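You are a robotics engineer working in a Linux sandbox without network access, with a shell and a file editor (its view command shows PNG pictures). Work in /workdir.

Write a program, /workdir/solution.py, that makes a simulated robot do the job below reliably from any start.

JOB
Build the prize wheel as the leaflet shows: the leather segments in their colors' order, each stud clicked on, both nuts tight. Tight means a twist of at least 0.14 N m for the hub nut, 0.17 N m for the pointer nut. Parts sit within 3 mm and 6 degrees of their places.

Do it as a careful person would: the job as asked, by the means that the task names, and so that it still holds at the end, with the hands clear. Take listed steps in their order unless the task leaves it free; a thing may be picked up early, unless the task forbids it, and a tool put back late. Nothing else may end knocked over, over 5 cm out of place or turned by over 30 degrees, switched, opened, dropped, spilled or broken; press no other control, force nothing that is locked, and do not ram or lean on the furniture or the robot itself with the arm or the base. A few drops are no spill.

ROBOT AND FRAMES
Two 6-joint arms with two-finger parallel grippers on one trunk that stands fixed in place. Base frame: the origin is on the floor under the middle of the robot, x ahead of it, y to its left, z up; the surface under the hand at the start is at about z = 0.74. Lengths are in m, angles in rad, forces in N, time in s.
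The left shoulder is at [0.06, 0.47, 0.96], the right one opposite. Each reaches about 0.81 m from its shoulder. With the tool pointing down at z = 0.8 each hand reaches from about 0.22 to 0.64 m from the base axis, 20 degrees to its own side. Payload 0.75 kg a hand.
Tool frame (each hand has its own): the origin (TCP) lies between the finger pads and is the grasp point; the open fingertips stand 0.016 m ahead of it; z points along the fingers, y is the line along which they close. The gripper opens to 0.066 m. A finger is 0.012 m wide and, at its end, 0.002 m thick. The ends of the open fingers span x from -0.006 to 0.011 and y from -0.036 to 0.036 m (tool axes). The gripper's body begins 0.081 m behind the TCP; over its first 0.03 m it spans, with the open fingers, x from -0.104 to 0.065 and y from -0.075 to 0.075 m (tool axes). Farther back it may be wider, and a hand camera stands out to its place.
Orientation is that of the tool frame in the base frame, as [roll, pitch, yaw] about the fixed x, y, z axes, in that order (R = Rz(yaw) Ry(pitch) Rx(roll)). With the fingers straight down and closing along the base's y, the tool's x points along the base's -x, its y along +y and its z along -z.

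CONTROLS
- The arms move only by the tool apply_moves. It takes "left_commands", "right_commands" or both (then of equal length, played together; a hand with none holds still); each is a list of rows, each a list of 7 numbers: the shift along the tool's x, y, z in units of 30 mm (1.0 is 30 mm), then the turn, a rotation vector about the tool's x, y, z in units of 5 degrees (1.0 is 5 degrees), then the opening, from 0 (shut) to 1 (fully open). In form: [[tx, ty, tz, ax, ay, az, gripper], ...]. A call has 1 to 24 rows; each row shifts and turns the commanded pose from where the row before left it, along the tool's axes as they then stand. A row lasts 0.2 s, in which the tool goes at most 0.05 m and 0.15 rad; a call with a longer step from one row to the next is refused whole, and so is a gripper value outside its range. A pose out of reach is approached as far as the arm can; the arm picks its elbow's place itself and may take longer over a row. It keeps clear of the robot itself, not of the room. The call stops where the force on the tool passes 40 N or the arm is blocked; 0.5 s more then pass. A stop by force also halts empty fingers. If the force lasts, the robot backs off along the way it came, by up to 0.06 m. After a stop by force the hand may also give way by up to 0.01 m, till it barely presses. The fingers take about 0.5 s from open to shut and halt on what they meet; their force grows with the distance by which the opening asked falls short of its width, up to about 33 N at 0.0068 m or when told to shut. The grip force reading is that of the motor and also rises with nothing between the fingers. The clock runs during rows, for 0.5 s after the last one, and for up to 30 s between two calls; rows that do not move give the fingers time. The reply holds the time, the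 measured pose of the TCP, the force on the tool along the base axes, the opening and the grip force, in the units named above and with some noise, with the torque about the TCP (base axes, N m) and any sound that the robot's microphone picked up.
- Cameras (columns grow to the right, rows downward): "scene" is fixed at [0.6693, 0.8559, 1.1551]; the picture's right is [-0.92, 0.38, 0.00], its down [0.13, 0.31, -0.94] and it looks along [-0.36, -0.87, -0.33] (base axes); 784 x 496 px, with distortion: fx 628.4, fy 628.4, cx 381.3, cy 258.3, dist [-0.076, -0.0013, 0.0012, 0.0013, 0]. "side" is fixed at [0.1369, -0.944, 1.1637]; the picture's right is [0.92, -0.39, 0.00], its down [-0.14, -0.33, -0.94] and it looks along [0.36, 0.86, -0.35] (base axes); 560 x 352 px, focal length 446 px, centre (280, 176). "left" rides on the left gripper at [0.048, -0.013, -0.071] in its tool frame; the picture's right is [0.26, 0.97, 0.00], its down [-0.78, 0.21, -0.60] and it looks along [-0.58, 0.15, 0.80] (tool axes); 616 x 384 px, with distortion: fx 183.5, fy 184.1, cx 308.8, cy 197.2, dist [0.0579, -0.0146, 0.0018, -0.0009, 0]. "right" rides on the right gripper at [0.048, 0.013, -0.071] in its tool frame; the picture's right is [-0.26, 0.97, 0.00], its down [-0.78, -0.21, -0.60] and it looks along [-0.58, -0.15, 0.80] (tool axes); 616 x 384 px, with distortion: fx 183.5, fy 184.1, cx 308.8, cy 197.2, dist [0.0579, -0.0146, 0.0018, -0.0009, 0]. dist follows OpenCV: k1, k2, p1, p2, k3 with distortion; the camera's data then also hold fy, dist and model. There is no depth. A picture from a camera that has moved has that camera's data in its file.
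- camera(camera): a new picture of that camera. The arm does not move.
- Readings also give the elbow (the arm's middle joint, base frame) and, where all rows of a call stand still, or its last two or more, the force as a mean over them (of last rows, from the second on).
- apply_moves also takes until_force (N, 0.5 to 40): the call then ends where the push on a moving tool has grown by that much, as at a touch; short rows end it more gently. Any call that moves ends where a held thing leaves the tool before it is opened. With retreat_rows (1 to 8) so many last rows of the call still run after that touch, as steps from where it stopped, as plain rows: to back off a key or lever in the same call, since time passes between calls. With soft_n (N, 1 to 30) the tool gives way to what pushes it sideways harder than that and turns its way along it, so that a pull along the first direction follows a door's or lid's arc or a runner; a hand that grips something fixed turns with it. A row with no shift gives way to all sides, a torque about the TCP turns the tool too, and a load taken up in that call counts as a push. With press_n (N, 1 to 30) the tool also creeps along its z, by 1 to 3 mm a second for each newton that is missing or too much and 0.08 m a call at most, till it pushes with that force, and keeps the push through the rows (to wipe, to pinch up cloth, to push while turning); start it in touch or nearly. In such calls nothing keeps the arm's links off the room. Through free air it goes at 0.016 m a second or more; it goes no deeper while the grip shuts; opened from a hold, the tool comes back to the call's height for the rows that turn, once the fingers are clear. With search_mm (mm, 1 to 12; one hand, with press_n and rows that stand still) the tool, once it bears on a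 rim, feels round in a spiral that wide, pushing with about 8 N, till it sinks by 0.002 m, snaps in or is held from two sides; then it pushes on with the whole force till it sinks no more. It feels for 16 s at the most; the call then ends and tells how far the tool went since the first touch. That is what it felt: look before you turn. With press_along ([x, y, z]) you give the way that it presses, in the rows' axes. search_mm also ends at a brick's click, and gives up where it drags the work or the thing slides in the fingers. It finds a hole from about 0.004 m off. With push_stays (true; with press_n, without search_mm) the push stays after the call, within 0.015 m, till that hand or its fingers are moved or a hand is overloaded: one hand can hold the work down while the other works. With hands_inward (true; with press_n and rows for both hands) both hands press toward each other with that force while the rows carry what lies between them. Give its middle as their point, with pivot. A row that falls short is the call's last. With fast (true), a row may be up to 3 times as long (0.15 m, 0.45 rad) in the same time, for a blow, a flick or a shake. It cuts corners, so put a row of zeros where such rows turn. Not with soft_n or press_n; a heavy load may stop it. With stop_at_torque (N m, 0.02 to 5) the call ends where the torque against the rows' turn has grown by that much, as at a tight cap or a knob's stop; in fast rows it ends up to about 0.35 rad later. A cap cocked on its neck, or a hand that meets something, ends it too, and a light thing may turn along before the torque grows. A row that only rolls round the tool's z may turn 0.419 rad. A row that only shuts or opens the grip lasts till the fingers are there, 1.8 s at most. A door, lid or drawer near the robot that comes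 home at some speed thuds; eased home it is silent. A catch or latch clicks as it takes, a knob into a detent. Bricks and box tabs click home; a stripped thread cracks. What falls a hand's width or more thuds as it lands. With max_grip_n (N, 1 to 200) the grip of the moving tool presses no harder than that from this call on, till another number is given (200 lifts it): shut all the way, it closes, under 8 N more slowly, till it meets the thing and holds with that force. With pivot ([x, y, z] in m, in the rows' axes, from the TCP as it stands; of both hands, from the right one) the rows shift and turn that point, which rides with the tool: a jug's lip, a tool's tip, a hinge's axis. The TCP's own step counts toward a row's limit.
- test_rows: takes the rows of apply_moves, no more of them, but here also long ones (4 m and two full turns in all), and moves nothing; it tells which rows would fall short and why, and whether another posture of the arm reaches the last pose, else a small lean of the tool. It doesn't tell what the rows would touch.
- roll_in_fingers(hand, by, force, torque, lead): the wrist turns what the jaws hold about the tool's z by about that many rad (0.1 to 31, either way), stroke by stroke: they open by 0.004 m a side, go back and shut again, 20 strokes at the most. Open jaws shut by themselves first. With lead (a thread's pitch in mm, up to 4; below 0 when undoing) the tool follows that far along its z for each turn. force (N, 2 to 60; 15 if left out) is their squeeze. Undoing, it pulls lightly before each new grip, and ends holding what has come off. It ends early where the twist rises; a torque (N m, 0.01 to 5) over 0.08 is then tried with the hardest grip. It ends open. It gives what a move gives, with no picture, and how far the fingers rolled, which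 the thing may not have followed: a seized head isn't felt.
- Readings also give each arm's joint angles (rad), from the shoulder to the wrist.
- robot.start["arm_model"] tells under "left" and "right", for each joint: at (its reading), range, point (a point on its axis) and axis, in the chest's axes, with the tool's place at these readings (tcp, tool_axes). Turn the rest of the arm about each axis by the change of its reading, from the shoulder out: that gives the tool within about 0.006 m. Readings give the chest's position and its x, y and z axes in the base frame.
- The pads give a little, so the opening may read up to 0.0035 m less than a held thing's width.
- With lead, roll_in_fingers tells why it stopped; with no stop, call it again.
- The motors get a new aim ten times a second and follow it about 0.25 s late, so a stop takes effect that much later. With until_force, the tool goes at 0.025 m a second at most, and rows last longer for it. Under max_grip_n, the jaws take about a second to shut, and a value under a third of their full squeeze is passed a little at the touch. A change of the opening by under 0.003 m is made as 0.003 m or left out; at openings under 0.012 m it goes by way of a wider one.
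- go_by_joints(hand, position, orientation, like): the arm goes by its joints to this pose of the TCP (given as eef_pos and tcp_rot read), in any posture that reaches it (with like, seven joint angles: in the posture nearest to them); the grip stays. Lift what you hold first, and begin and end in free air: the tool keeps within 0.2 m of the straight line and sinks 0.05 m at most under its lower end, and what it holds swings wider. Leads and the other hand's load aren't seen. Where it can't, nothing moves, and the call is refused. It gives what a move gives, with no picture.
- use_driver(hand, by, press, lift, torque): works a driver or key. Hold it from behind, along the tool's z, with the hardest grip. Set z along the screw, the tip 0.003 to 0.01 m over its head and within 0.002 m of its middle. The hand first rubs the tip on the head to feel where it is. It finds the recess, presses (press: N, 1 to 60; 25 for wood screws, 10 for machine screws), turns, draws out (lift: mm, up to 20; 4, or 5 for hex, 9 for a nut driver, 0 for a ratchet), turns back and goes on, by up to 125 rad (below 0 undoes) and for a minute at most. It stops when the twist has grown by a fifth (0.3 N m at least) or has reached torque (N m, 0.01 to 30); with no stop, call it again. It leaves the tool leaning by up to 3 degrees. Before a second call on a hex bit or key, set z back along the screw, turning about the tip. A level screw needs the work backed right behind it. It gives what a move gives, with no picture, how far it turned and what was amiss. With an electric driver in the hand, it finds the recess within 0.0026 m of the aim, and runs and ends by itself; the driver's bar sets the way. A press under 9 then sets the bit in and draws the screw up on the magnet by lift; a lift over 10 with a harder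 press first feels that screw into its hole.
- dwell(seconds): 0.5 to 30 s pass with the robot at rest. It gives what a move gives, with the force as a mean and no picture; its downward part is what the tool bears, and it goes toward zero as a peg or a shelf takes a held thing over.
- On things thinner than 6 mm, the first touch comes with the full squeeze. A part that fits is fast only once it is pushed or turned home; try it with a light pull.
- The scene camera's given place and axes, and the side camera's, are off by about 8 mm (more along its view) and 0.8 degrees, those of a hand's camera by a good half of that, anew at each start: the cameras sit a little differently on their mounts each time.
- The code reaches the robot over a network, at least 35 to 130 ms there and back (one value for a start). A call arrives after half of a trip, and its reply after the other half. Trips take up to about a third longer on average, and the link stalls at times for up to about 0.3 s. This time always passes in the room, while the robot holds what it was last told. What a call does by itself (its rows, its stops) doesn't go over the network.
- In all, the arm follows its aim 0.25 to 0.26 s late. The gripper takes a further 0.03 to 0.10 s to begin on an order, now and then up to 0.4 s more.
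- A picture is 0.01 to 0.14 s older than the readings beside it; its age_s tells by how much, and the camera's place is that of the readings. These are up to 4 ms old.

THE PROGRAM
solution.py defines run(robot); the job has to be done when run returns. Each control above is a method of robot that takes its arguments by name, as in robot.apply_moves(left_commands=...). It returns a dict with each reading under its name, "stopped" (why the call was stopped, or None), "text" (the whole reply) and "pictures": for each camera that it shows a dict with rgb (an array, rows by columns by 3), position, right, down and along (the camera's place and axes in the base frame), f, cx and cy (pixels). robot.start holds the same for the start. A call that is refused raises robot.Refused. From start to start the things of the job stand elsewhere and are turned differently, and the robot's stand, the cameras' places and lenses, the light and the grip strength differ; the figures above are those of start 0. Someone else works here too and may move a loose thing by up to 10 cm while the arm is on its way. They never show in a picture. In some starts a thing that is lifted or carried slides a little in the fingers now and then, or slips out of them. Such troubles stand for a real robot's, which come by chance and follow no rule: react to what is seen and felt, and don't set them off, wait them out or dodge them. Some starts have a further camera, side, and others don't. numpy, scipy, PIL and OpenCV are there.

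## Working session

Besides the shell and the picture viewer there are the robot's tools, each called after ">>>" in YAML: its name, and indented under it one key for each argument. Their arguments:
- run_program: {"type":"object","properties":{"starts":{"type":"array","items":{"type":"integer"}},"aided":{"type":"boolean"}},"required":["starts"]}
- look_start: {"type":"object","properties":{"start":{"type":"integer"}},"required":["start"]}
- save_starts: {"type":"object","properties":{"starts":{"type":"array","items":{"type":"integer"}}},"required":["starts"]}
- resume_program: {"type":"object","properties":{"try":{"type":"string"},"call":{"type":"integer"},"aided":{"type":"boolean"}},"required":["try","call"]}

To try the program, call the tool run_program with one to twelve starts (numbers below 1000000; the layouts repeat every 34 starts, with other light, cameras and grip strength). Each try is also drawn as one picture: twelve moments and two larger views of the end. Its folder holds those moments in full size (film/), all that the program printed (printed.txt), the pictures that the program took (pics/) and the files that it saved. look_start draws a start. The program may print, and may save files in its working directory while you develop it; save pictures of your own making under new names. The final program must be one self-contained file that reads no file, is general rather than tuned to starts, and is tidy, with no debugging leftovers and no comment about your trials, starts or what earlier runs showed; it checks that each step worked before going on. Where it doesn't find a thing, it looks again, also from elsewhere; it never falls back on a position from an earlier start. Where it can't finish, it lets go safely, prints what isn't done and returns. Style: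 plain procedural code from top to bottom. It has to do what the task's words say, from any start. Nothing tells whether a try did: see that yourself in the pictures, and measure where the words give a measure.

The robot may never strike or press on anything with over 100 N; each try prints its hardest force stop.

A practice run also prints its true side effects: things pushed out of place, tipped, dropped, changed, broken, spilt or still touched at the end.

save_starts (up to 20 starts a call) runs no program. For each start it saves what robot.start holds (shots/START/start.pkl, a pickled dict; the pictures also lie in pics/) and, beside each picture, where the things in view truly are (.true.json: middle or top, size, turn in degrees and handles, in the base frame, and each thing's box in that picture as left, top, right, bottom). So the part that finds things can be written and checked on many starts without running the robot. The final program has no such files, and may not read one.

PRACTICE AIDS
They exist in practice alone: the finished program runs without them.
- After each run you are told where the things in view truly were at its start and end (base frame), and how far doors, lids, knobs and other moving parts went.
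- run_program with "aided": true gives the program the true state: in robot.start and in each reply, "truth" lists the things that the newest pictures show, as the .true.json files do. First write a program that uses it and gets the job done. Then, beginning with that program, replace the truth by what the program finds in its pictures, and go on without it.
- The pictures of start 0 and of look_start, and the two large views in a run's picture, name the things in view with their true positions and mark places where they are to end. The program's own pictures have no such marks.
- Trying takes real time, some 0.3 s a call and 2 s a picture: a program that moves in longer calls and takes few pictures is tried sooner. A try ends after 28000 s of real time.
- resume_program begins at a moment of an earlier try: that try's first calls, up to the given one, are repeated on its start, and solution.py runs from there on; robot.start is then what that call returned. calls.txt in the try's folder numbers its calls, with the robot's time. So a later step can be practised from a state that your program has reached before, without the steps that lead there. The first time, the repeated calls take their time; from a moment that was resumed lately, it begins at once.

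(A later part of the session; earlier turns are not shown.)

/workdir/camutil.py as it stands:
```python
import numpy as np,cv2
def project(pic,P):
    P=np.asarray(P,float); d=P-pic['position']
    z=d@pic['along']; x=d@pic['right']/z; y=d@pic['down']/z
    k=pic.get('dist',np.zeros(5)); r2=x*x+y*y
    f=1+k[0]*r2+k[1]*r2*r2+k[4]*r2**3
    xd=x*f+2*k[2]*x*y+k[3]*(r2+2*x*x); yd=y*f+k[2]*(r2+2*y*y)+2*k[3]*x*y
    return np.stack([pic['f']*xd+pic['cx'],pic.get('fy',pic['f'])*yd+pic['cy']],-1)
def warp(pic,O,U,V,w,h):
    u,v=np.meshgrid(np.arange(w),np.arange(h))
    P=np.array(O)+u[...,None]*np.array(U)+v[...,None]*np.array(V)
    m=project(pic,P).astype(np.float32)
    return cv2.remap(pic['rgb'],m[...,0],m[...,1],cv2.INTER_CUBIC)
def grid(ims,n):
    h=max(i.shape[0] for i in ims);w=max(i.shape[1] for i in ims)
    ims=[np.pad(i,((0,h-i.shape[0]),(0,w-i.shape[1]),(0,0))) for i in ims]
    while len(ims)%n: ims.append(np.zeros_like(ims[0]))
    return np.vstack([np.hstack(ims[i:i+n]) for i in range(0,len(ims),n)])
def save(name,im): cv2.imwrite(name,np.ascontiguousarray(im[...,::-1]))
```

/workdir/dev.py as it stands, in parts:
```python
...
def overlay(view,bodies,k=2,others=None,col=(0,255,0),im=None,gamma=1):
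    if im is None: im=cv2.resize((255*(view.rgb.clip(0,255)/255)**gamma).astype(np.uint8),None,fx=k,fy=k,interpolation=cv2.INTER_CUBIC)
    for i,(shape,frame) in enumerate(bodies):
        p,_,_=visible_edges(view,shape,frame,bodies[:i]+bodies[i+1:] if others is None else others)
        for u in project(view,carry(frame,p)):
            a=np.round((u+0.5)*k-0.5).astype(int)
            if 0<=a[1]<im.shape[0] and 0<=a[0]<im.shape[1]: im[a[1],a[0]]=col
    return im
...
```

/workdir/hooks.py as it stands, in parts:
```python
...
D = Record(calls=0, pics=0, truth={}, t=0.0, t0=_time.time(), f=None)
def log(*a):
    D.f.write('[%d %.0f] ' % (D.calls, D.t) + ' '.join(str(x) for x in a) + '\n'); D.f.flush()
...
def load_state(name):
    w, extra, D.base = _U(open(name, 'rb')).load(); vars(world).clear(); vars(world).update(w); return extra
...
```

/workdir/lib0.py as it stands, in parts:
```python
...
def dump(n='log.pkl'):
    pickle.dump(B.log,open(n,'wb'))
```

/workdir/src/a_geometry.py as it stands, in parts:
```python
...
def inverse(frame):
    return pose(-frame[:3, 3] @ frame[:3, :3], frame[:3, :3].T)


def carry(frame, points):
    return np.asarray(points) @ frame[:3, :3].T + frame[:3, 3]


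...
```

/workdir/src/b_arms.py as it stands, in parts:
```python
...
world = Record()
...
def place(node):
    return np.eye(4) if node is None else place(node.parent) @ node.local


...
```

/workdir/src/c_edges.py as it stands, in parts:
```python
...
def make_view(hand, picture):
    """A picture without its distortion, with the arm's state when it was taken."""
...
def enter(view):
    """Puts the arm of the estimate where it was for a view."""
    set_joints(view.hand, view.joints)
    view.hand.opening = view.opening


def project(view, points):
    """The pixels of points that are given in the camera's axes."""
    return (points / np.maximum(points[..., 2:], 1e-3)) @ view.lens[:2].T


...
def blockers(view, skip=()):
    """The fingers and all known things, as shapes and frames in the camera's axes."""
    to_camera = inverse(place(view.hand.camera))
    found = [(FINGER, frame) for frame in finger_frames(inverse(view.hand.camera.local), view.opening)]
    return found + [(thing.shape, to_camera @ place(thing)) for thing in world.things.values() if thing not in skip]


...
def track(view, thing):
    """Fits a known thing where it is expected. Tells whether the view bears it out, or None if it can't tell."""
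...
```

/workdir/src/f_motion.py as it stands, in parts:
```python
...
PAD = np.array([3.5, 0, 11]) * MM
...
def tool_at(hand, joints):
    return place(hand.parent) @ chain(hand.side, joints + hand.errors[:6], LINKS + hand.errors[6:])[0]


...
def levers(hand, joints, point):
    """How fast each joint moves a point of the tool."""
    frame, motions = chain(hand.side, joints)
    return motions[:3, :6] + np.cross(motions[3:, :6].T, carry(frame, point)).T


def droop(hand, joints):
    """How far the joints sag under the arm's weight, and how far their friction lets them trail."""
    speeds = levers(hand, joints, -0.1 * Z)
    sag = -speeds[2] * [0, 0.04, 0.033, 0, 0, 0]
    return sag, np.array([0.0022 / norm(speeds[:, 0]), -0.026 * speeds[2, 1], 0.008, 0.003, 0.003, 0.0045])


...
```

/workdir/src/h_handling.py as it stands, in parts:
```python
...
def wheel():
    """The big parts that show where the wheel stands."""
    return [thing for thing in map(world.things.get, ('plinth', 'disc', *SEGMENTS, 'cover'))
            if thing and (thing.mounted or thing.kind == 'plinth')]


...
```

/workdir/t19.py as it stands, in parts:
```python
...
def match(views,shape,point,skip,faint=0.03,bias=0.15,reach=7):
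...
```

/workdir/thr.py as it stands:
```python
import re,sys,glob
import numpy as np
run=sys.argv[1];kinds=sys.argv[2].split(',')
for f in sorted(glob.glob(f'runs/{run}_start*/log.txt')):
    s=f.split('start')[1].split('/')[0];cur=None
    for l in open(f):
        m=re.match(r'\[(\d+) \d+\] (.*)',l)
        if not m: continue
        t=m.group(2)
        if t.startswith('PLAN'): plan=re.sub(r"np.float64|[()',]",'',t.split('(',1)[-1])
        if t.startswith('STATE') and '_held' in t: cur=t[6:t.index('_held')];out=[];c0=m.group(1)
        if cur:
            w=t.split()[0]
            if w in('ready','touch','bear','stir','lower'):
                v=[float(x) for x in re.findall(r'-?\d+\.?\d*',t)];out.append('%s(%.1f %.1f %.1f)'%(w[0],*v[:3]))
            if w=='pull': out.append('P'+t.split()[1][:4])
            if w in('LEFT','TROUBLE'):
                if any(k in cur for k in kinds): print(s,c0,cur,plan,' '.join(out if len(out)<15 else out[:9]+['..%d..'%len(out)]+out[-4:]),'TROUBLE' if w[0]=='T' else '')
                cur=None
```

```bash
cd /workdir && ls runs/028_start205 | head -40; ls runs/028_start205/pics | head; tail -3 runs/028_start*/log.txt | cut -c1-200; cat t6.py t12.py t15.py
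```

```text
calls.txt
drives.pkl
film
film.png
log.txt
pics
printed.txt
snap001.pkl
snap002.pkl
snap003.pkl
snap004.pkl
snap005.pkl
snap006.pkl
snap007.pkl
snap008.pkl
snap009.pkl
snap010.pkl
snap011.pkl
snap012.pkl
snap013.pkl
snap014.pkl
snap015.pkl
snap016.pkl
snap017.pkl
snap018.pkl
snap019.pkl
snap020.pkl
snap021.pkl
snap022.pkl
snap023.pkl
snap024.pkl
snap025.pkl
snap026.pkl
snap027.pkl
snap028.pkl
snap029.pkl
snap030.pkl
snap031.pkl
snap032.pkl
snap033.pkl
000_left.json
000_left.png
000_right.json
000_right.png
000_scene.json
000_scene.png
000_side.json
000_side.png
004_left.json
004_left.png
from dev import *
D.robot=None
import glob
def show(path,k=2,crop=None):
    name,pic,truth=load_state(path);h=world.hands[name];v=make_view(h,pic);im=scene(v,k)
    return im if crop is None else im[crop[1]*k:crop[3]*k,crop[0]*k:crop[2]*k]
if __name__=='__main__':
    run=sys.argv[1]
    save('v/a.png',grid([show(f'runs/{run}/snap{int(n):03d}.pkl',2,(120,0,520,280)) for n in sys.argv[2:]],2))
from dev import *
D.robot=None
def crop_on(path, name, k=5, half=45, draw=True, gamma=1):
    hn,pic,truth=load_state(path);h=world.hands[hn];v=make_view(h,pic);enter(v)
    t=world.things[name];ok=track(v,t);F=inverse(place(h.camera))@place(t)
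    u=project(v,carry(F,t.shape.middle)).astype(int)
    im=overlay(v,[(t.shape,F)] if draw else [],k,others=blockers(v,[t]),gamma=gamma)
    im=np.pad(im,((half*k,half*k),(half*k,half*k),(0,0)))
    if not (0<=u[0]<616 and 0<=u[1]<384): return np.zeros((2*half*k,2*half*k,3),np.uint8)
    return im[u[1]*k:(u[1]+2*half)*k,u[0]*k:(u[0]+2*half)*k].copy()
if __name__=='__main__':
    run,name=sys.argv[1:3]
    ims=[crop_on(f'runs/{run}/snap{int(n):03d}.pkl',name,4,50,gamma=0.6) for n in sys.argv[3:]]
    save('v/a.png',grid(ims,4))
from dev import *
D.robot=None
from t12 import crop_on
run,name=sys.argv[1:3]
ims=[]
for f in sorted(glob.glob(f'runs/{run}/snap*.pkl')):
    hn,pic,truth=load_state(f);h=world.hands[hn]
    if D.base not in [int(a) for a in sys.argv[3:]]: continue
    v=make_view(h,pic);enter(v);t=world.things[name];F=inverse(place(h.camera))@place(t)
    u=project(v,carry(F,t.shape.middle)).astype(int);k,half=5,40
    im=overlay(v,[(t.shape,F)],k,others=blockers(v,[t]),gamma=0.8)
    im=np.pad(im,((half*k,half*k),(half*k,half*k),(0,0)));ims.append(im[u[1]*k:(u[1]+2*half)*k,u[0]*k:(u[0]+2*half)*k].copy())
    print(f,D.base,middle(t),lean(place(t))/DEG,truth_line(['stud']) if 0 else '')
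save('v/a.png',grid(ims,4))tail: option used in invalid context -- 3
```

```bash
cd /workdir && awk '/^\[41[0-9]/,/^\[47[0-9]/' runs/028_start208/log.txt | grep -v "stops so far" | cut -c1-150 | head -70
```

```text
[412 631] look stud3+88 mat+91
[414 632] look stud3+90
[419 637] grasp stud 3 [ 0.  -2.1 -0.1  0.5  0.1 -0.2]
[422 639] look stud3+97
[422 639] held 0.0147 [0.  0.6 0.  0.1 0.2 0.7]
[422 639] STATE stud 3_held call 422
[424 642] look stud3+92 plin+84 disc+72 blue+81 crea+72 red+77 gree+94 blac?57 yell?90
[426 644] look stud3+85 plin+80 disc+70 blue+76 crea+64 red+81 gree+87 blac?57 yell?90
[430 648] ready [-2.6 -0.8 11.5  0.4  0.1 -0.5]
[431 648] touch [-0.5 -0.9  9.1 -0.2  0.   0.1]
[432 649] bear [-0.  -1.   7.9 -0.2 -0.2  0.2] [9.  8.2 9.2]
[433 653] stir [-0.8 -2.2  8.   0.1 -0.1 -0.1] [-8.9 -8.5  4.3]
[436 654] look stud3+77 plin+80 disc+49 blue+72 crea+63 red+83 gree+90 blac?57 yell?90
[440 658] ready [ 0.6 -0.3 15.2 -0.1 -0.7 -0.1]
[441 660] touch [ 0.1  2.3  9.3  0.3 -0.1  0.1]
[442 661] bear [ 0.8  1.2  8.1  0.5 -0.  -0.1] [11.5 10.2  8.6]
[443 664] stir [0.  1.  8.2 0.3 0.2 0. ] [-12.8 -11.7   6.4]
[446 666] look stud3+87 plin+82 disc+51 blue+71 crea+64 red+82 gree+92 blac?57 yell?90
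[449 669] ready [ 0.7 -0.1 10.9  0.3  0.1  0.4]
[450 670] touch [ 3.6  0.5  9.   0.  -0.1 -0. ]
[451 671] bear [ 4.2  0.4  8.3  0.2 -0.3 -0.1] [13.5 10.9  8. ]
[452 674] stir [ 2.2 -1.   8.1  0.4 -0.1 -0.4] [-7.  -7.7  5.6]
[455 676] look stud3+87 plin+83 disc+56 blue+78 crea+68 red+82 gree+94 blac?57 yell?90
[456 678] ready [-0.9  1.4 12.5  0.  -0.   0.1]
[457 679] touch [-1.8  1.6  8.5  0.3  0.2 -0. ]
[458 680] bear [-1.7  1.6  8.1  0.3  0.1 -0. ] [9.8 9.  9.3]
[459 683] stir [-2.3  1.1  8.1  0.2  0.3 -0.2] [-11.  -11.6   3.9]
[462 685] look stud3+91 plin+81 disc+53 blue+70 crea+65 red+80 gree+90 blac?57 yell?90
[466 689] ready [-1.5 -2.6 10.6 -0.1 -0.2  0.4]
[467 690] touch [-0.9 -3.   8.5 -0.1 -0.  -0.1]
[468 690] bear [-0.8 -3.1  8.2  0.3  0.5 -0.5] [-2.9 -1.1  7.8]
[469 694] stir [-0.5 -2.2  8.3  0.3  0.3 -0.4] [-11.3 -10.6   5.7]
[472 696] look stud3+84 plin+83 disc+54 blue+72 crea+67 red+81 gree+94 blac?57 yell?90
```

```bash
cd /workdir && cat > t30.py <<'EOF'
from dev import *
D.robot=None
# crops round the held part with all overlays: t30.py RUN first_call last_call [step]
run=sys.argv[1];a,b=int(sys.argv[2]),int(sys.argv[3]);step=int(sys.argv[4]) if len(sys.argv)>4 else 1
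ims=[];n=0
for f in sorted(glob.glob(f'runs/{run}/snap*.pkl')):
    hn,pic,truth=load_state(f);h=world.hands[hn]
    if not a<=D.base<=b or not h.held: continue
    n+=1
    if (n-1)%step: continue
    v=make_view(h,pic);enter(v);t=h.held
    for x in [t]+wheel(): track(v,x)
    F=inverse(place(h.camera))@place(t)
    u=project(v,carry(F,t.shape.middle)).astype(int)+[0,12];k,half=5,40
    for draw in (0,1):
        im=overlay(v,blockers(v)[2:] if draw else [],k,gamma=0.8)
        im=np.pad(im,((half*k,half*k),(half*k,half*k),(0,0)));ims.append(im[u[1]*k:(u[1]+2*half)*k,u[0]*k:(u[0]+2*half)*k].copy())
    print(f,D.base,t.name,(t.local[:3,3]*1e3).round(1),t.local[:3,2].round(2),'%.2f'%t.score)
save('v/a.png',grid(ims[:16],4))
EOF
python3 t30.py 028_start208 420 600 3
```

```text
runs/028_start208/snap100.pkl 422 stud 3 [ 4.   0.3 18.7] [-0.17 -0.   -0.98] 0.97
runs/028_start208/snap103.pkl 436 stud 3 [ 4.3  0.  18.2] [-0.19 -0.   -0.98] 0.77
runs/028_start208/snap106.pkl 462 stud 3 [ 4.6 -0.  18.2] [-0.22 -0.01 -0.98] 0.91
runs/028_start208/snap109.pkl 492 stud 3 [ 4.5 -0.  18.3] [-0.22 -0.01 -0.97] 0.82
runs/028_start208/snap112.pkl 521 stud 3 [ 4.5 -0.  18.6] [-0.23 -0.01 -0.97] 0.94
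runs/028_start208/snap118.pkl 560 stud 3 [ 3.9 -0.1 18.7] [-0.17  0.   -0.98] 0.98
```

View /workdir/v/a.png

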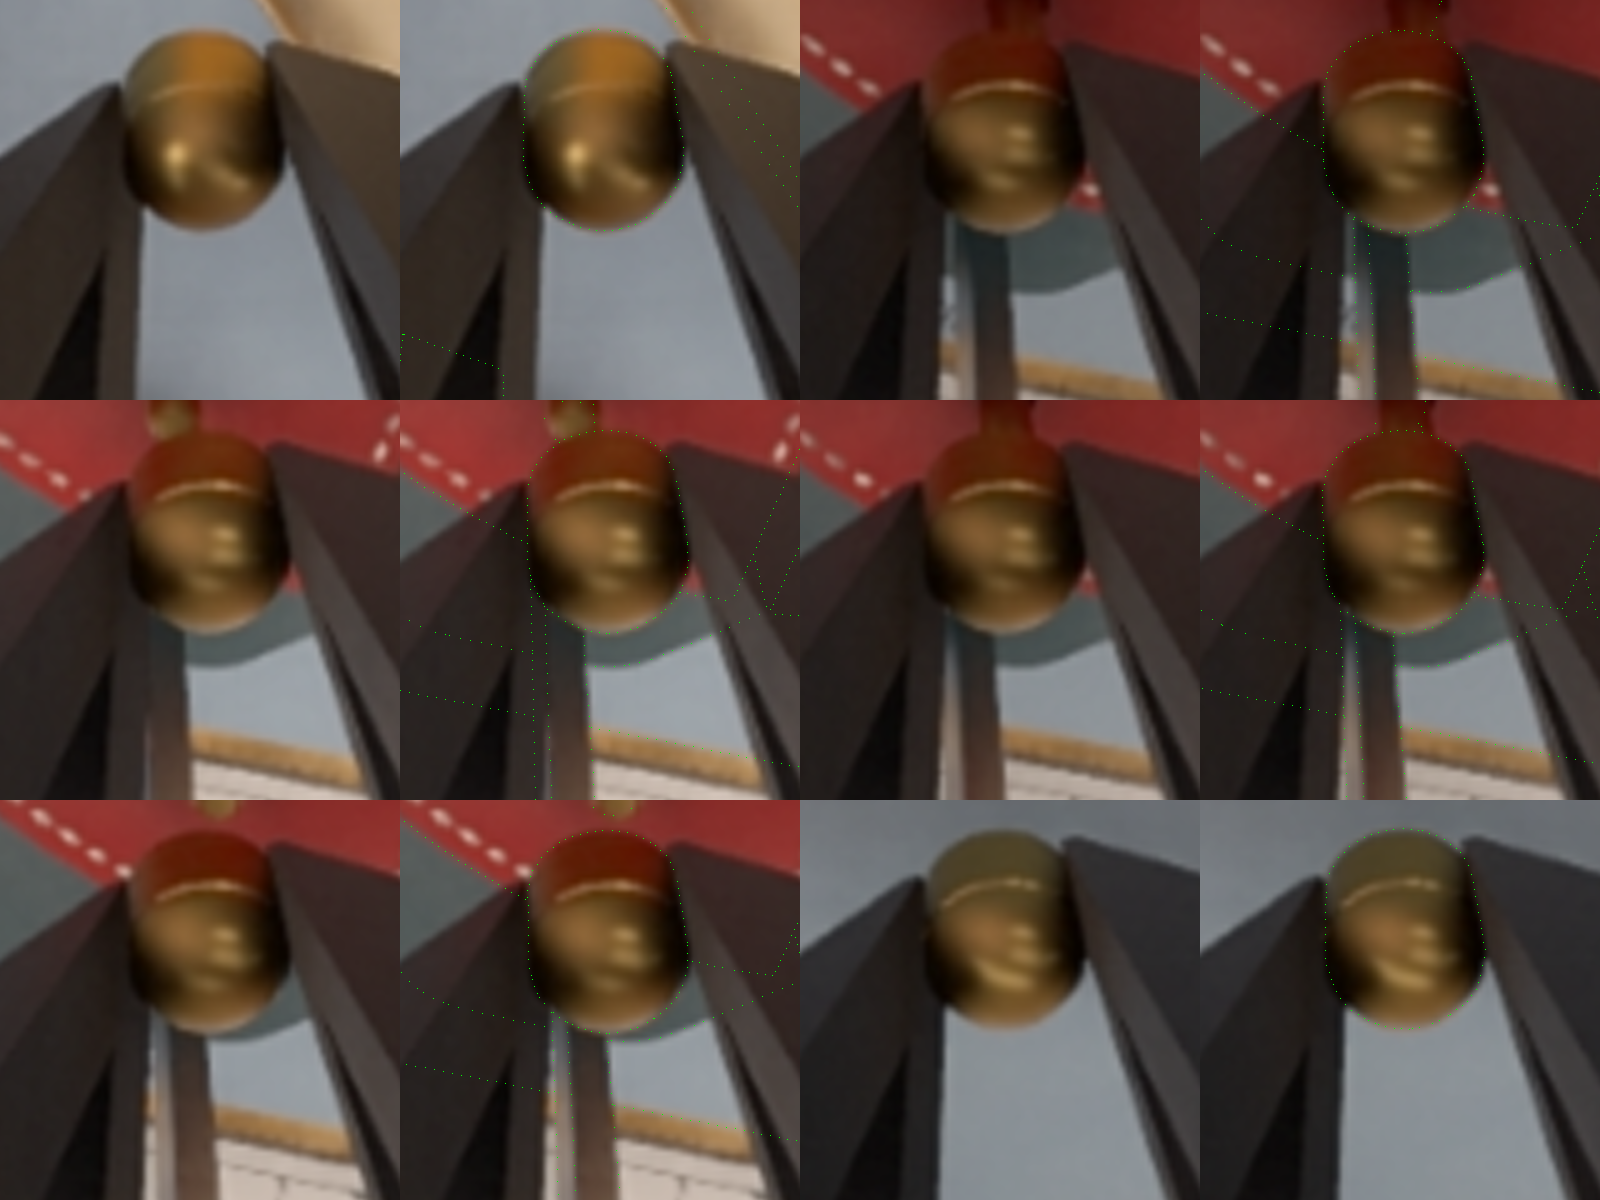

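```bash
cd /workdir && cat > t31.py <<'EOF'
import re,sys,glob
import numpy as np
np.set_printoptions(precision=2,suppress=True,linewidth=200)
ENT={'stud':8.2,'segment':22.2,'bush':60,'disc':44,'cover':9.7,'post':67.7,'arrow':7.7,'hub nut':7.1,'pointer nut':6.4}
rows=[]
for f in sorted(glob.glob('runs/02[678]_start*/log.txt')):
    s=f.split('start')[1].split('/')[0];cur=None;p=None
    for l in open(f):
        m=re.match(r'\[(\d+) \d+\] (.*)',l)
        if not m: continue
        t=m.group(2);w=t.split()[0] if t.split() else ''
        if t.startswith('STATE') and '_held' in t:
            cur=t[6:t.index('_held')];k='stud' if 'stud' in cur else cur if cur in ENT else 'segment'
        if w in('ready','touch','bear','stir'):
            v=[float(x) for x in re.findall(r'-?\d+\.?\d*',t)][:3]
            if w=='ready': p=dict(s=s,k=k,ready=v);rows.append(p)
            elif p is not None and w not in p: p[w]=v
        if w=='lower': p=None
for k in ('stud','segment'):
    R=[p for p in rows if p['k']==k and 'bear' in p and p['ready'][2]<ENT[k]+8]
    t=np.array([p['touch'] for p in R]);b=np.array([p['bear'] for p in R]);r=np.array([p['ready'] for p in R])
    ok=b[:,2]<ENT[k]-3;d=np.hypot(t[:,0],t[:,1])
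    print(k,len(R),'ok',ok.mean(),'scatter ready->touch',(t-r)[:,:2].std(0),'z',(t[:,2]-ENT[k]).mean(),t[:,2].std(),'bear z of fails',(b[~ok,2]-ENT[k]).mean(),b[~ok,2].std())
    for lo,hi in((0,.5),(.5,.8),(.8,1.1),(1.1,1.5),(1.5,2),(2,3),(3,9)):
        m=(d>=lo)&(d<hi);print('  ',lo,hi,m.sum(),'%.2f'%ok[m].mean() if m.any() else '')
    m=t[:,2]<ENT[k]-1.3
    print('  low touches',m.sum(),ok[m].mean())
EOF
python3 t31.py; python3 thr.py 028 blue,cream,red,green,black,yellow | cut -c1-260 | awk 'length>130'
```

```text
204 122 cream right 0 0 1.34 r(-0.7 0.2 25.9) t(-0.8 2.8 21.6) b(-0.5 2.7 20.8) s(-1.5 1.6 21.3) r(0.2 0.1 25.8) t(0.3 -0.6 20.0) b(-0.6 -0.4 16.9) l(-0.2 -0.2 -0.2) 
204 247 yellow right -35 0 4.8 r(-0.3 0.3 25.9) t(-1.4 1.8 20.7) b(-3.4 2.1 18.3) l(1.3 5.7 17.9) s(-2.1 3.4 18.4) l(-0.3 5.2 17.7) s(-3.9 3.2 18.2) l(-1.6 4.9 17.7) s(-5.3 3.3 18.0) 
205 117 cream right 0 0 1.53 r(0.0 0.3 25.9) t(-1.0 -0.3 21.8) b(-0.3 0.7 21.7) s(-1.0 0.6 21.9) r(0.2 -0.0 27.5) t(0.6 0.4 20.4) b(-0.9 -0.1 16.4) l(-0.6 0.7 -0.0) 
206 217 green right 10 0 2.48 r(-1.0 -0.5 26.5) t(-1.4 2.1 22.3) b(-1.5 0.1 21.5) s(0.3 -0.5 21.4) r(-0.4 0.4 26.4) t(-0.2 1.2 22.1) b(-0.2 0.7 21.0) s(0.9 -4.3 14.7) l(0.6 -2.1 -0.4) 
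206 271 black right 0 0 2.05 r(-0.4 -0.3 26.7) t(0.8 1.5 22.8) b(0.6 1.8 21.3) s(-0.9 1.4 21.4) r(-0.1 0.3 24.9) t(-0.4 0.3 20.7) b(-0.4 0.6 20.2) s(-1.3 0.4 20.3) r(0.3 -0.4 24.6) t(0.9 0.9 20.5) b(0.8 0.5 14.3) l(0.8 0.6 -0.6) 
207 179 red right -20 0 3.05 r(-0.5 -0.3 26.1) t(-0.6 1.8 23.1) b(-5.6 1.4 15.0) l(-3.8 2.6 4.1) s(-2.1 2.0 3.8) l(-3.2 2.3 2.4) s(-3.9 2.3 1.9) l(-4.7 2.1 1.3) 
207 363 yellow right 15 0 5.06 r(-0.0 -0.6 25.6) t(0.3 1.9 22.8) b(-0.1 0.7 21.2) s(0.4 -0.4 21.2) r(0.5 0.5 25.6) t(0.2 -1.3 20.5) b(-0.3 -3.9 13.2) l(0.5 -1.8 -0.1) 
208 102 blue right 0 0 1.23 r(-0.3 0.5 27.0) t(0.9 -0.0 22.1) b(0.4 -0.4 21.6) s(-0.4 -0.6 21.8) r(1.7 -1.2 26.6) t(-0.6 -0.0 22.1) b(-2.7 0.8 15.8) l(-1.6 1.2 0.3) 
211 148 red right 0 0 1.56 r(0.6 -0.0 25.3) t(-1.6 -0.3 19.6) b(-0.7 -0.1 18.8) s(-0.3 -1.1 19.0) r(0.7 -0.2 26.3) t(-0.2 0.3 20.3) b(-0.5 0.0 18.3) l(1.6 6.3 17.4) s(0.7 2.4 17.8) l(1.7 5.5 17.3) s(0.5 2.9 17.6) l(1.9 6.5 16.8) s(0.8 2.3 16.8) 
211 228 black right 0 0 1.13 r(-0.6 -1.1 25.2) t(0.8 1.1 22.4) b(0.6 0.5 21.2) s(1.0 0.6 21.3) r(-0.4 -0.3 25.8) t(1.1 0.4 22.3) b(1.3 0.4 20.7) s(1.5 -0.6 21.0) r(2.8 2.9 31.0) ..20.. r(0.8 -1.6 26.4) t(0.3 -1.7 21.1) b(0.3 -2.6 16.6) l(0.3 -0.9 -0.3) 
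211 300 yellow right 5 0 1.61 r(1.0 -0.4 26.0) t(2.2 -0.2 22.9) b(2.0 0.5 21.6) s(0.3 -0.6 21.5) r(-0.1 -0.2 25.9) t(-0.1 0.8 22.2) b(-1.2 -0.7 16.3) l(-0.5 0.2 -0.1) 
212 260 black right 0 0 1.2 r(0.4 -0.2 27.3) t(2.3 3.6 23.1) b(1.1 2.4 21.2) s(-0.2 1.1 21.1) r(0.2 0.1 26.5) t(1.2 -0.0 20.0) b(-0.7 -1.0 14.9) l(-0.0 0.3 -0.2) 
213 161 cream right 0 0 1.74 r(0.6 -0.2 25.7) t(-0.1 0.2 21.0) b(-0.0 0.5 19.5) s(-0.9 0.5 18.7) r(0.0 -0.5 27.2) t(-0.0 0.6 20.7) b(-0.9 0.3 19.2) s(-1.1 0.1 18.2) l(-1.0 0.3 0.4) 
213 218 green right 0 0 1.5 r(1.5 0.6 27.0) t(-0.1 -0.5 20.7) b(-1.0 -1.8 18.6) l(-0.9 -2.0 18.4) s(0.1 -1.4 31.9) l(-0.6 -2.6 18.4) s(0.0 -2.8 30.6) l(-0.9 -6.1 29.2) s(-0.3 -5.3 53.6) 
213 275 yellow right 0 0 1.5 r(0.2 -0.3 26.2) t(0.3 0.2 22.1) b(0.3 0.6 20.9) s(0.5 -0.7 21.2) r(0.1 -0.1 24.8) t(-0.3 -1.5 21.4) b(0.0 -1.0 21.1) s(0.0 -1.2 21.2) r(2.0 0.7 26.3) t(1.0 0.9 22.4) b(0.0 -1.9 16.8) l(0.0 -1.2 -0.3) 
214 197 green right 0 0 1.43 r(2.3 0.3 27.9) t(0.9 0.2 21.4) b(0.8 0.4 21.2) s(-1.0 0.3 19.8) r(-0.3 -0.1 27.0) t(0.5 -0.5 20.9) b(0.2 -0.3 17.1) l(1.0 0.2 -0.3) Traceback (most recent call last):
  File "/workdir/t31.py", line 16, in <module>
    if w=='ready': p=dict(s=s,k=k,ready=v);rows.append(p)
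                                ^
NameError: name 'k' is not defined
```

```bash
cd /workdir && sed -i "s/cur=None;p=None/cur=None;p=None;k=None/" t31.py && python3 t31.py; grep -v "stops so far" runs/028_start213/log.txt | awk '/^\[21[0-9]/,/^\[24[0-9]/' | cut -c1-200 | head -50
```

```text
stud 138 ok 0.34782608695652173 scatter ready->touch [1.13 1.24] z -0.4442028985507239 1.3576950905237075 bear z of fails -1.0744444444444436 1.2240698156478849
   0 0.5 11 0.64
   0.5 0.8 16 0.50
   0.8 1.1 18 0.33
   1.1 1.5 23 0.39
   1.5 2 27 0.41
   2 3 28 0.18
   3 9 15 0.13
  low touches 26 0.8076923076923077
segment 76 ok 0.6973684210526315 scatter ready->touch [1.08 1.32] z -1.0592105263157887 1.493686505506193 bear z of fails -1.3521739130434778 0.7812306708383903
   0 0.5 7 0.71
   0.5 0.8 15 0.87
   0.8 1.1 12 0.75
   1.1 1.5 18 0.72
   1.5 2 12 0.75
   2 3 10 0.30
   3 9 2 0.50
  low touches 31 0.9032258064516129
[210 325] look gree+87
[215 329] grasp green [-0.4 -0.2  0.5 -0.2 -0.1 -0.2]
[218 332] look gree+89
[218 332] held 0.0547 [ 0.1  0.9  0.4 -1.   0.3 -0. ]
[218 332] STATE green_held call 218
[221 340] look gree+82 plin+73 disc+68 blue+73 crea+71 red+78
[223 342] look gree+82 plin+80 disc-43 blue+79 crea+77 red+72
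[227 347] ready [ 1.5  0.6 27.   0.  -0.4  0.2]
[228 348] touch [-0.1 -0.5 20.7 -0.  -0.1 -0.1]
[229 349] bear [-1.  -1.8 18.6 -0.1  0.3 -0. ] [-0.2  1.6  2.7]
[230 350]    REPLY apply_moves {} ["right hand out of reach, approached as far as the arm can: row 1 (row 1: the arm would meet the robot's body; short by 0.007 m and 0.0 rad)"]
[230 350] lower [-0.9 -2.  18.4 -0.1  0.3 -0. ] [-0.4  1.6  3.1]
[231 353] stir [ 0.1 -1.4 31.9 -0.2  0.1  0.3] [-1.8 -8.3  1. ]
[232 355] lower [-0.6 -2.6 18.4 -0.4  0.4  0.4] [-0.9  1.4  3.1]
[233 358] stir [ 0.  -2.8 30.6 -0.4  0.2  0.3] [-2.8 -7.8  0.9]
[234 359]    REPLY apply_moves {} ["right hand out of reach, approached as far as the arm can: row 3 (row 3: the arm would meet the robot's body; short by 0.007 m and 0.0 rad)"]
[234 359] lower [-0.9 -6.1 29.2 -0.8  0.1  0.4] [1.5 0.4 3.9]
[235 362] stir [-0.3 -5.3 53.6 -1.1  0.3  0.4] [-3.1 -8.9  0.3]
[239 366] look plin+85 disc+64 blue+62 crea+65 red+77 gree+65
[239 366] LEFT green [-0.6  0.3 -1.1  0.1 -0.3 -0. ] T:[-5. -0. 18.] y171 t38 z[0.782, 0.857]
[239 366] STATE green call 239
[239 366] PLAN black ('right', 0, 0, np.float64(1.19))
[241 370] look blac+95 mat+99
```

```bash
cd /workdir && cat > t32.py <<'EOF'
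from dev import *
D.robot=None
load_state('runs/028_start205/st_end.pkl')
out={}
for s in (205,207,208,210,211,212,213,214):
    dr=pickle.load(open(f'runs/028_start{s}/drives.pkl','rb'))
    for name,h in world.hands.items():
        R=[d for d in dr if d[1]==name]
        q0=np.array([d[4][1] for d in R]);c0=np.array([d[4][0] for d in R]);q1=np.array([d[6] for d in R]);c1=np.array([d[5][-1] for d in R])
        sag=np.array([droop(h,q)[0] for q in q1]);play=np.array([droop(h,q)[1] for q in q1])
        sl=np.array([d[7] for d in R]);n=np.array([len(d[5]) for d in R])
        out[s,name]=dict(q0=q0,c0=c0,q1=q1,c1=c1,sag=sag,play=play,sl=sl,n=n,call=np.array([d[0] for d in R]),F=np.array([d[2] for d in R]),z=np.array([tool_at(h,q)[2,3] for q in q1]),paths=[d[5] for d in R])
pickle.dump(out,open('dr.pkl','wb'))
o=out[208,'right']
for i in np.nonzero((o['call']>=424)&(o['call']<=470))[0]:
    print(o['call'][i],o['n'][i],'dcmd',((o['c1']-o['c0'])[i]*1e3).round(1),'dq',((o['q1']-o['q0'])[i]*1e3).round(1),'sl',o['sl'][i].round(1))
print(o['play'][i]*1e3,o['q1'][i],levers(world.hands['right'],o['q1'][i],PAD))
EOF
python3 t32.py
```

```text
425 2 dcmd [ 14.6   2.4  80.2 -10.8 -85.2   8.5] dq [ 11.9   7.2  74.  -10.7 -84.4  15.6] sl [ 1.  1.  1. -1. -1.  1.]
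427 1 dcmd [-10.3 -35.5  36.2   7.3 -42.4 -20.2] dq [  0.5  -9.3  45.1   3.5 -45.4  -5.2] sl [-1. -1.  1.  1. -1. -1.]
428 1 dcmd [-3.1 -2.   1.4  0.7 -2.7 13.4] dq [-1.9 -3.4  4.1  2.8 -2.8  0.1] sl [-1. -1.  1.  1. -1.  1.]
429 1 dcmd [ -2.7  -0.4 -16.5   1.4  -1.4   0.1] dq [-1.9 -5.3  0.3 -1.  -7.   0.6] sl [-1. -1. -1.  1. -1.  1.]
430 1 dcmd [-1.  -0.2 20.7 -0.5 -3.5  0.3] dq [-0.7 -4.3 17.6  0.8 -3.4 -0.8] sl [-1.  -1.   1.   0.8 -1.   1. ]
431 2 dcmd [  7.9  47.2 -31.9  -9.7  10.  -17.8] dq [ -0.4  15.3 -21.7  -6.   11.5 -10.4] sl [ 0.9  1.  -1.  -1.   1.  -1. ]
432 1 dcmd [-0.2  7.3 20.9  8.4  1.3  0.1] dq [ 0.  -0.2  5.  -2.1 -7.7 -0.8] sl [ 0.9  1.   1.   1.   1.  -1. ]
433 13 dcmd [  0.2   0.  -16.    0.    0.    9. ] dq [ -2.1  -9.2  17.5   4.2 -10.4   3.6] sl [ 1.   1.  -1.   0.8  1.   1. ]
434 1 dcmd [ -5.8 -37.   27.3  -4.9 -16.6  -3.8] dq [-0.2 -0.5  0.9  2.1 -1.6 -0.9] sl [-0.5 -1.   1.  -0.8 -1.   0.2]
435 2 dcmd [  6.   15.1 -49.9  -3.1  47.6  -6.1] dq [  0.5   1.1 -32.9  -6.1  42.1   0.1] sl [ 1.  1. -1. -1.  1. -1.]
437 1 dcmd [  0.8 -35.4  49.5   6.9 -46.   -1.6] dq [  1.3 -12.   35.7   0.  -41.1   2.2] sl [ 1. -1.  1.  1. -1. -1.]
438 1 dcmd [ 1.5 31.1  0.2 -7.1 -1.2  9.8] dq [ 1.4 -0.1  7.7 -4.7 -6.2  3.6] sl [ 1.  1.  1. -1. -1.  1.]
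439 1 dcmd [  1.8 -31.6   1.3  -2.3  -3.1   1.8] dq [ 1.8 -5.5  2.8 -3.4 -0.1  1.1] sl [ 1. -1.  1. -1. -1.  1.]
440 1 dcmd [  1.3  32.9 -19.   -1.7  -0.    0.5] dq [ 1.2  0.3 -5.6 -1.5  1.4  1.7] sl [ 1.  1. -1. -1. -1.  1.]
441 3 dcmd [-10.7  13.4  -2.9  16.8  -4.7 -15.7] dq [-1.2 15.2 -9.7 14.9 -3.5 -8.9] sl [-1.  1. -1.  1. -1. -1.]
442 1 dcmd [-0.   7.3 20.8  2.4  7.4  0.1] dq [-3.4 -0.6  5.3  4.1 -5.9 -0.9] sl [-1.  1.  1.  1.  1. -1.]
443 13 dcmd [  7.6   0.  -16.   -6.    0.    9. ] dq [ 0.8  3.4 -7.7 -0.3 11.3 -1.4] sl [ 1.  1. -1. -1.  1.  1.]
444 1 dcmd [ -4.8 -20.5  -5.8   7.7   2.9  -8.3] dq [ 0.4  2.6 -8.8  2.2  6.1 -0.7] sl [-0.3 -0.3 -1.   1.   1.  -0.8]
445 2 dcmd [  5.  -32.1 -16.1  -9.7  27.7   7.4] dq [  0.2 -12.6 -10.8  -1.5  28.5  -0.1] sl [ 1. -1. -1. -1.  1.  1.]
447 1 dcmd [ -8.9  -3.5  50.8  -3.9 -49.4 -10.8] dq [  0.3  -6.3  30.8  -3.3 -45.2  -6.2] sl [-1. -1.  1. -1. -1. -1.]
448 1 dcmd [-1.9 31.2  2.1  8.7  0.4 -3.6] dq [-0.1 -1.1 12.7 -0.8 -7.5 -0.4] sl [-1.   1.   1.   1.  -0.9 -1. ]
449 1 dcmd [ -0.8 -32.5   3.8  -0.4  -4.   -0.2] dq [-2.5  0.5  1.   2.7 -0.7 -3.6] sl [-1.  -1.   1.   0.9 -1.  -1. ]
450 2 dcmd [  9.3  38.9 -16.5 -11.9  -5.8  18.7] dq [  0.1  14.6 -21.4  -7.9   6.4  10. ] sl [ 1.  1. -1. -1. -1.  1.]
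451 1 dcmd [-0.   7.3 20.8  8.4  7.6  0.1] dq [-0.8 -1.6  6.  -0.2 -8.4 -0.4] sl [1. 1. 1. 1. 1. 1.]
452 13 dcmd [  0.  -0. -16.  -6.   0.   0.] dq [ -0.6 -10.9  21.7   2.9 -10.7   5.5] sl [ 1.  1. -1. -1.  1.  1.]
453 1 dcmd [ -7.2 -28.3  10.4   2.9 -11.9  -0.9] dq [-0.2 -0.4  0.6  1.9 -2.3  0.1] sl [-0.9 -0.9  0.3 -0.  -1.   0.8]
454 2 dcmd [  8.5 -28.1 -24.8  -5.2  38.8  -7.6] dq [  3.6 -10.4 -11.  -12.6  31.2   1.6] sl [ 1. -1. -1. -1.  1. -1.]
456 1 dcmd [  3.7  -1.5  42.2   7.8 -41.5   0.4] dq [  5.7  -0.8  18.2   4.7 -29.6   0.8] sl [ 1.  -1.   1.   1.  -1.  -0.9]
457 2 dcmd [ -0.4  36.3   7.3  -0.4 -13.2   0.8] dq [ -0.9   2.1   9.6   6.2 -12.1  -1.1] sl [ 0.9  1.   1.   0.9 -1.  -0.7]
458 1 dcmd [-0.4  7.4  4.8  2.5  7.8  8.6] dq [ 0.6  0.1  1.4 -2.5 -2.3  1.8] sl [0.8 1.  1.  1.  1.  1. ]
459 13 dcmd [  0.4   0.  -16.   -6.    0.    0. ] dq [-0.5 -1.   1.6  1.9  2.4  1.5] sl [ 1.  1. -1. -1.  1.  1.]
460 1 dcmd [ -3.9 -27.1   7.3   6.8  -3.1  -3.2] dq [  0.4   4.3 -10.4   0.4  11.1  -0.1] sl [-0.  -0.8 -0.1  1.  -0.   0.3]
461 2 dcmd [ -5.7 -25.4 -29.4  -8.3  33.5  -9.1] dq [  0.3 -10.5 -23.1  -1.8  31.7  -0.3] sl [-1. -1. -1. -1.  1. -1.]
463 1 dcmd [ -3.5  -2.4  50.7  -3.5 -44.3  -3.2] dq [ -1.3  -3.7  26.7  -8.8 -38.5  -5.2] sl [-1. -1.  1. -1. -1. -1.]
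464 1 dcmd [-0.3 32.2  1.2 -1.7  9.1 -0.6] dq [-0.5  0.1 18.5 -1.5 -3.6  0.5] sl [-1.  1.  1. -1.  1. -1.]
465 1 dcmd [ -0.2 -31.4 -17.1  -0.8  -7.8   0.2] dq [ -1.4  -6.    1.8   1.7 -17.1  -3.5] sl [-1.  -1.  -1.  -1.  -1.  -0.9]
466 1 dcmd [-0.2 -4.6 27.5  6.8 -8.5 -1.8] dq [ 0.2 -4.8 17.   0.4 -1.2  0.1] sl [-1. -1.  1.  1. -1. -1.]
467 2 dcmd [ -1.1  44.1 -28.    3.    8.3  13.5] dq [-1.4  5.3 -3.3  0.7  0.2  7.2] sl [-1.  1. -1.  1.  1.  1.]
468 1 dcmd [-0.   7.3 20.8  2.5  1.8  0.1] dq [-3.6  3.  -5.4 10.3  4.9  0.4] sl [-1.  1.  1.  1.  1.  1.]
469 13 dcmd [  7.6   0.  -16.   -6.    0.    0. ] dq [ 1.3  0.8 -1.2 -1.2 -2.6 -0.1] sl [ 1.  1. -1. -1.  1.  1.]
470 1 dcmd [ -6.4 -28.7  10.    7.6  -5.2  -1.5] dq [ 0.7  1.3 -2.9 -0.1  1.6  0.7] sl [-0.7 -0.9  0.2  1.  -0.7  0.7]
[ 3.825 14.956  8.     3.     3.     4.5  ] [ 0.716  0.866  0.976 -0.042  1.106  0.067] [[-0.384 -0.105 -0.217 -0.126 -0.154 -0.002]
 [ 0.452 -0.091 -0.189  0.142 -0.139  0.003]
 [ 0.    -0.593 -0.326 -0.007 -0.037 -0.   ]]
```

```bash
cd /workdir && for f in runs/028_start*/log.txt; do tail -n 1 $f; done; ls -la --time-style=full-iso runs/028_start*/snap001.pkl runs/028_start*/st_end.pkl | awk '{print $7,$9}'; du -sh runs; df -h /workdir | tail -1
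```

```text
[1534 2515] END 280 pics 5914 s real
[1215 2082] END 261 pics 3569 s real
[326 499] END 82 pics 817 s real
[1165 2030] END 256 pics 3593 s real
[1297 2173] END 255 pics 3976 s real
[100 210] END 42 pics 365 s real
[831 1521] END 242 pics 2020 s real
[1640 2947] END 388 pics 5882 s real
[1548 2878] END 396 pics 5099 s real
[1406 2333] END 255 pics 5891 s real
[1125 1933] END 243 pics 3371 s real
[441 962] END 175 pics 1017 s real
02:15:21.520445936 runs/028_start204/snap001.pkl
03:53:49.796908476 runs/028_start204/st_end.pkl
02:15:21.615714247 runs/028_start205/snap001.pkl
03:14:45.034573701 runs/028_start205/st_end.pkl
02:16:03.981129088 runs/028_start206/snap001.pkl
02:29:34.961135483 runs/028_start206/st_end.pkl
02:15:20.337629831 runs/028_start207/snap001.pkl
03:15:07.465322462 runs/028_start207/st_end.pkl
02:15:19.508204323 runs/028_start208/snap001.pkl
03:21:30.228995580 runs/028_start208/st_end.pkl
02:16:02.573191986 runs/028_start209/snap001.pkl
02:22:02.341032049 runs/028_start209/st_end.pkl
02:15:57.485172195 runs/028_start210/snap001.pkl
02:49:32.233081715 runs/028_start210/st_end.pkl
02:14:46.654524533 runs/028_start211/snap001.pkl
03:52:43.396911458 runs/028_start211/st_end.pkl
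02:14:43.609157424 runs/028_start212/snap001.pkl
03:39:38.450610187 runs/028_start212/st_end.pkl
02:14:47.229175350 runs/028_start213/snap001.pkl
03:52:52.653433398 runs/028_start213/st_end.pkl
02:16:07.841047423 runs/028_start214/snap001.pkl
03:12:13.492307789 runs/028_start214/st_end.pkl
02:14:43.368295277 runs/028_start215/snap001.pkl
02:31:36.069130044 runs/028_start215/st_end.pkl
6.0G	runs
/dev/vda        252G  7.7G   74G  10% /
```

```bash
cd /workdir && cat > t33.py <<'EOF'
import pickle,numpy as np
np.set_printoptions(precision=1,suppress=True,linewidth=200)
out=pickle.load(open('dr.pkl','rb'))
# relation of the force reading to joint error, and error after clear moves
for (s,name),o in out.items():
    dq=o['q1']-o['q0'];dc=o['c1']-o['c0']
    # change in lag between consecutive calls on reversal
    res=[]
    for j in range(6):
        r=[];same=[]
        for i in range(1,len(dq)):
            if o['call'][i]-o['call'][i-1]>2 or o['n'][i]>3 or o['n'][i-1]>3 or o['z'][i]<0.835: continue
            if abs(dq[i-1,j])>0.006 and abs(dq[i,j])>0.006 and abs(dq[i]).max()<0.15:
                lag=(dc[i,j]-dq[i,j])*np.sign(dq[i,j])
                (r if dq[i,j]*dq[i-1,j]<0 else same).append(lag/2/o['play'][i,j])
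        res.append('%4.2f±%.2f(%2d)/%5.2f±%.2f'%(np.median(r),np.std(r),len(r),np.median(same),np.std(same)) if len(r)>2 and len(same)>2 else ' '*24)
    print(s,name[0],' | '.join(res))
EOF
python3 t33.py
```

```text
205 l                          | 1.11±0.15( 5)/-0.09±0.06 | 0.58±0.55(17)/-0.39±0.57 |                          | -0.60±1.01(18)/-0.97±1.35 |                         
205 r                          |                          | 0.66±0.53( 9)/-0.20±0.26 |                          | -0.20±1.00(11)/-0.46±0.69 |                         
207 l                          |                          | 0.60±0.20( 7)/-0.24±0.54 |                          | 0.10±0.64( 5)/-0.09±1.34 |                         
207 r                          |                          | 0.73±0.54( 6)/-0.20±0.29 |                          | 0.04±0.93(12)/-0.31±1.06 | 1.11±0.27( 3)/ 0.01±0.47
208 l                          | 0.86±0.10( 7)/-0.13±0.08 | 0.88±0.37( 8)/ 0.19±0.59 |                          | 0.35±1.26( 9)/ 0.48±1.89 |                         
208 r                          | 0.88±0.15( 8)/-0.09±0.11 | 0.95±0.45(18)/-0.12±0.56 | 1.18±0.58( 3)/ 0.12±0.76 | 0.75±1.33(18)/ 0.31±1.05 |                         
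210 l                          |                          | 0.39±0.60( 8)/ 0.38±0.86 |                          | -0.22±1.03(12)/ 1.08±1.49 |                         
210 r                          |                          | 0.63±0.17( 3)/-0.34±0.27 |                          |                          |                         
211 l                          | 1.12±0.07( 4)/ 0.00±0.17 | 0.82±0.41( 4)/-0.03±0.47 |                          | 0.01±1.05( 9)/-0.65±1.01 |                         
211 r                          | 1.02±0.10(11)/-0.00±0.11 | 0.79±0.41( 8)/-0.10±0.31 | -0.06±0.56( 6)/-0.96±0.18 | -0.63±1.39(17)/-0.09±0.87 | 0.89±0.59( 6)/ 0.02±0.47
212 l                          |                          |                          |                          | 0.19±1.03( 5)/-0.52±1.43 |                         
212 r                          | 1.06±0.09( 3)/-0.08±0.13 | 0.77±0.36( 8)/-0.19±0.30 | 0.30±0.41( 3)/-0.82±0.28 | 0.00±0.79(14)/ 0.05±0.63 | 0.64±0.41( 6)/-0.18±0.64
213 l                          | 1.05±0.07( 6)/-0.04±0.12 | 0.72±0.24( 7)/ 0.07±0.35 |                          | 0.51±0.54( 9)/ 0.23±0.77 |                         
213 r                          | 1.12±0.13(30)/ 0.01±0.19 | 0.86±0.20(32)/ 0.06±0.22 | 0.15±1.09(27)/-0.63±0.81 | 0.89±0.74(41)/-0.19±1.01 | 0.87±1.28(18)/-0.29±1.06
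214 l                          | 0.86±0.16( 5)/-0.10±0.06 | 0.24±0.50( 3)/-0.03±0.76 |                          | -0.07±1.19( 7)/-0.36±1.35 |                         
214 r                          | 1.06±0.11( 7)/-0.04±0.17 | 0.66±0.40(15)/-0.20±0.48 | 0.26±0.82( 4)/-0.07±1.14 | -0.15±0.76(11)/-0.23±1.03 | 0.56±0.45( 3)/-0.11±0.58
```

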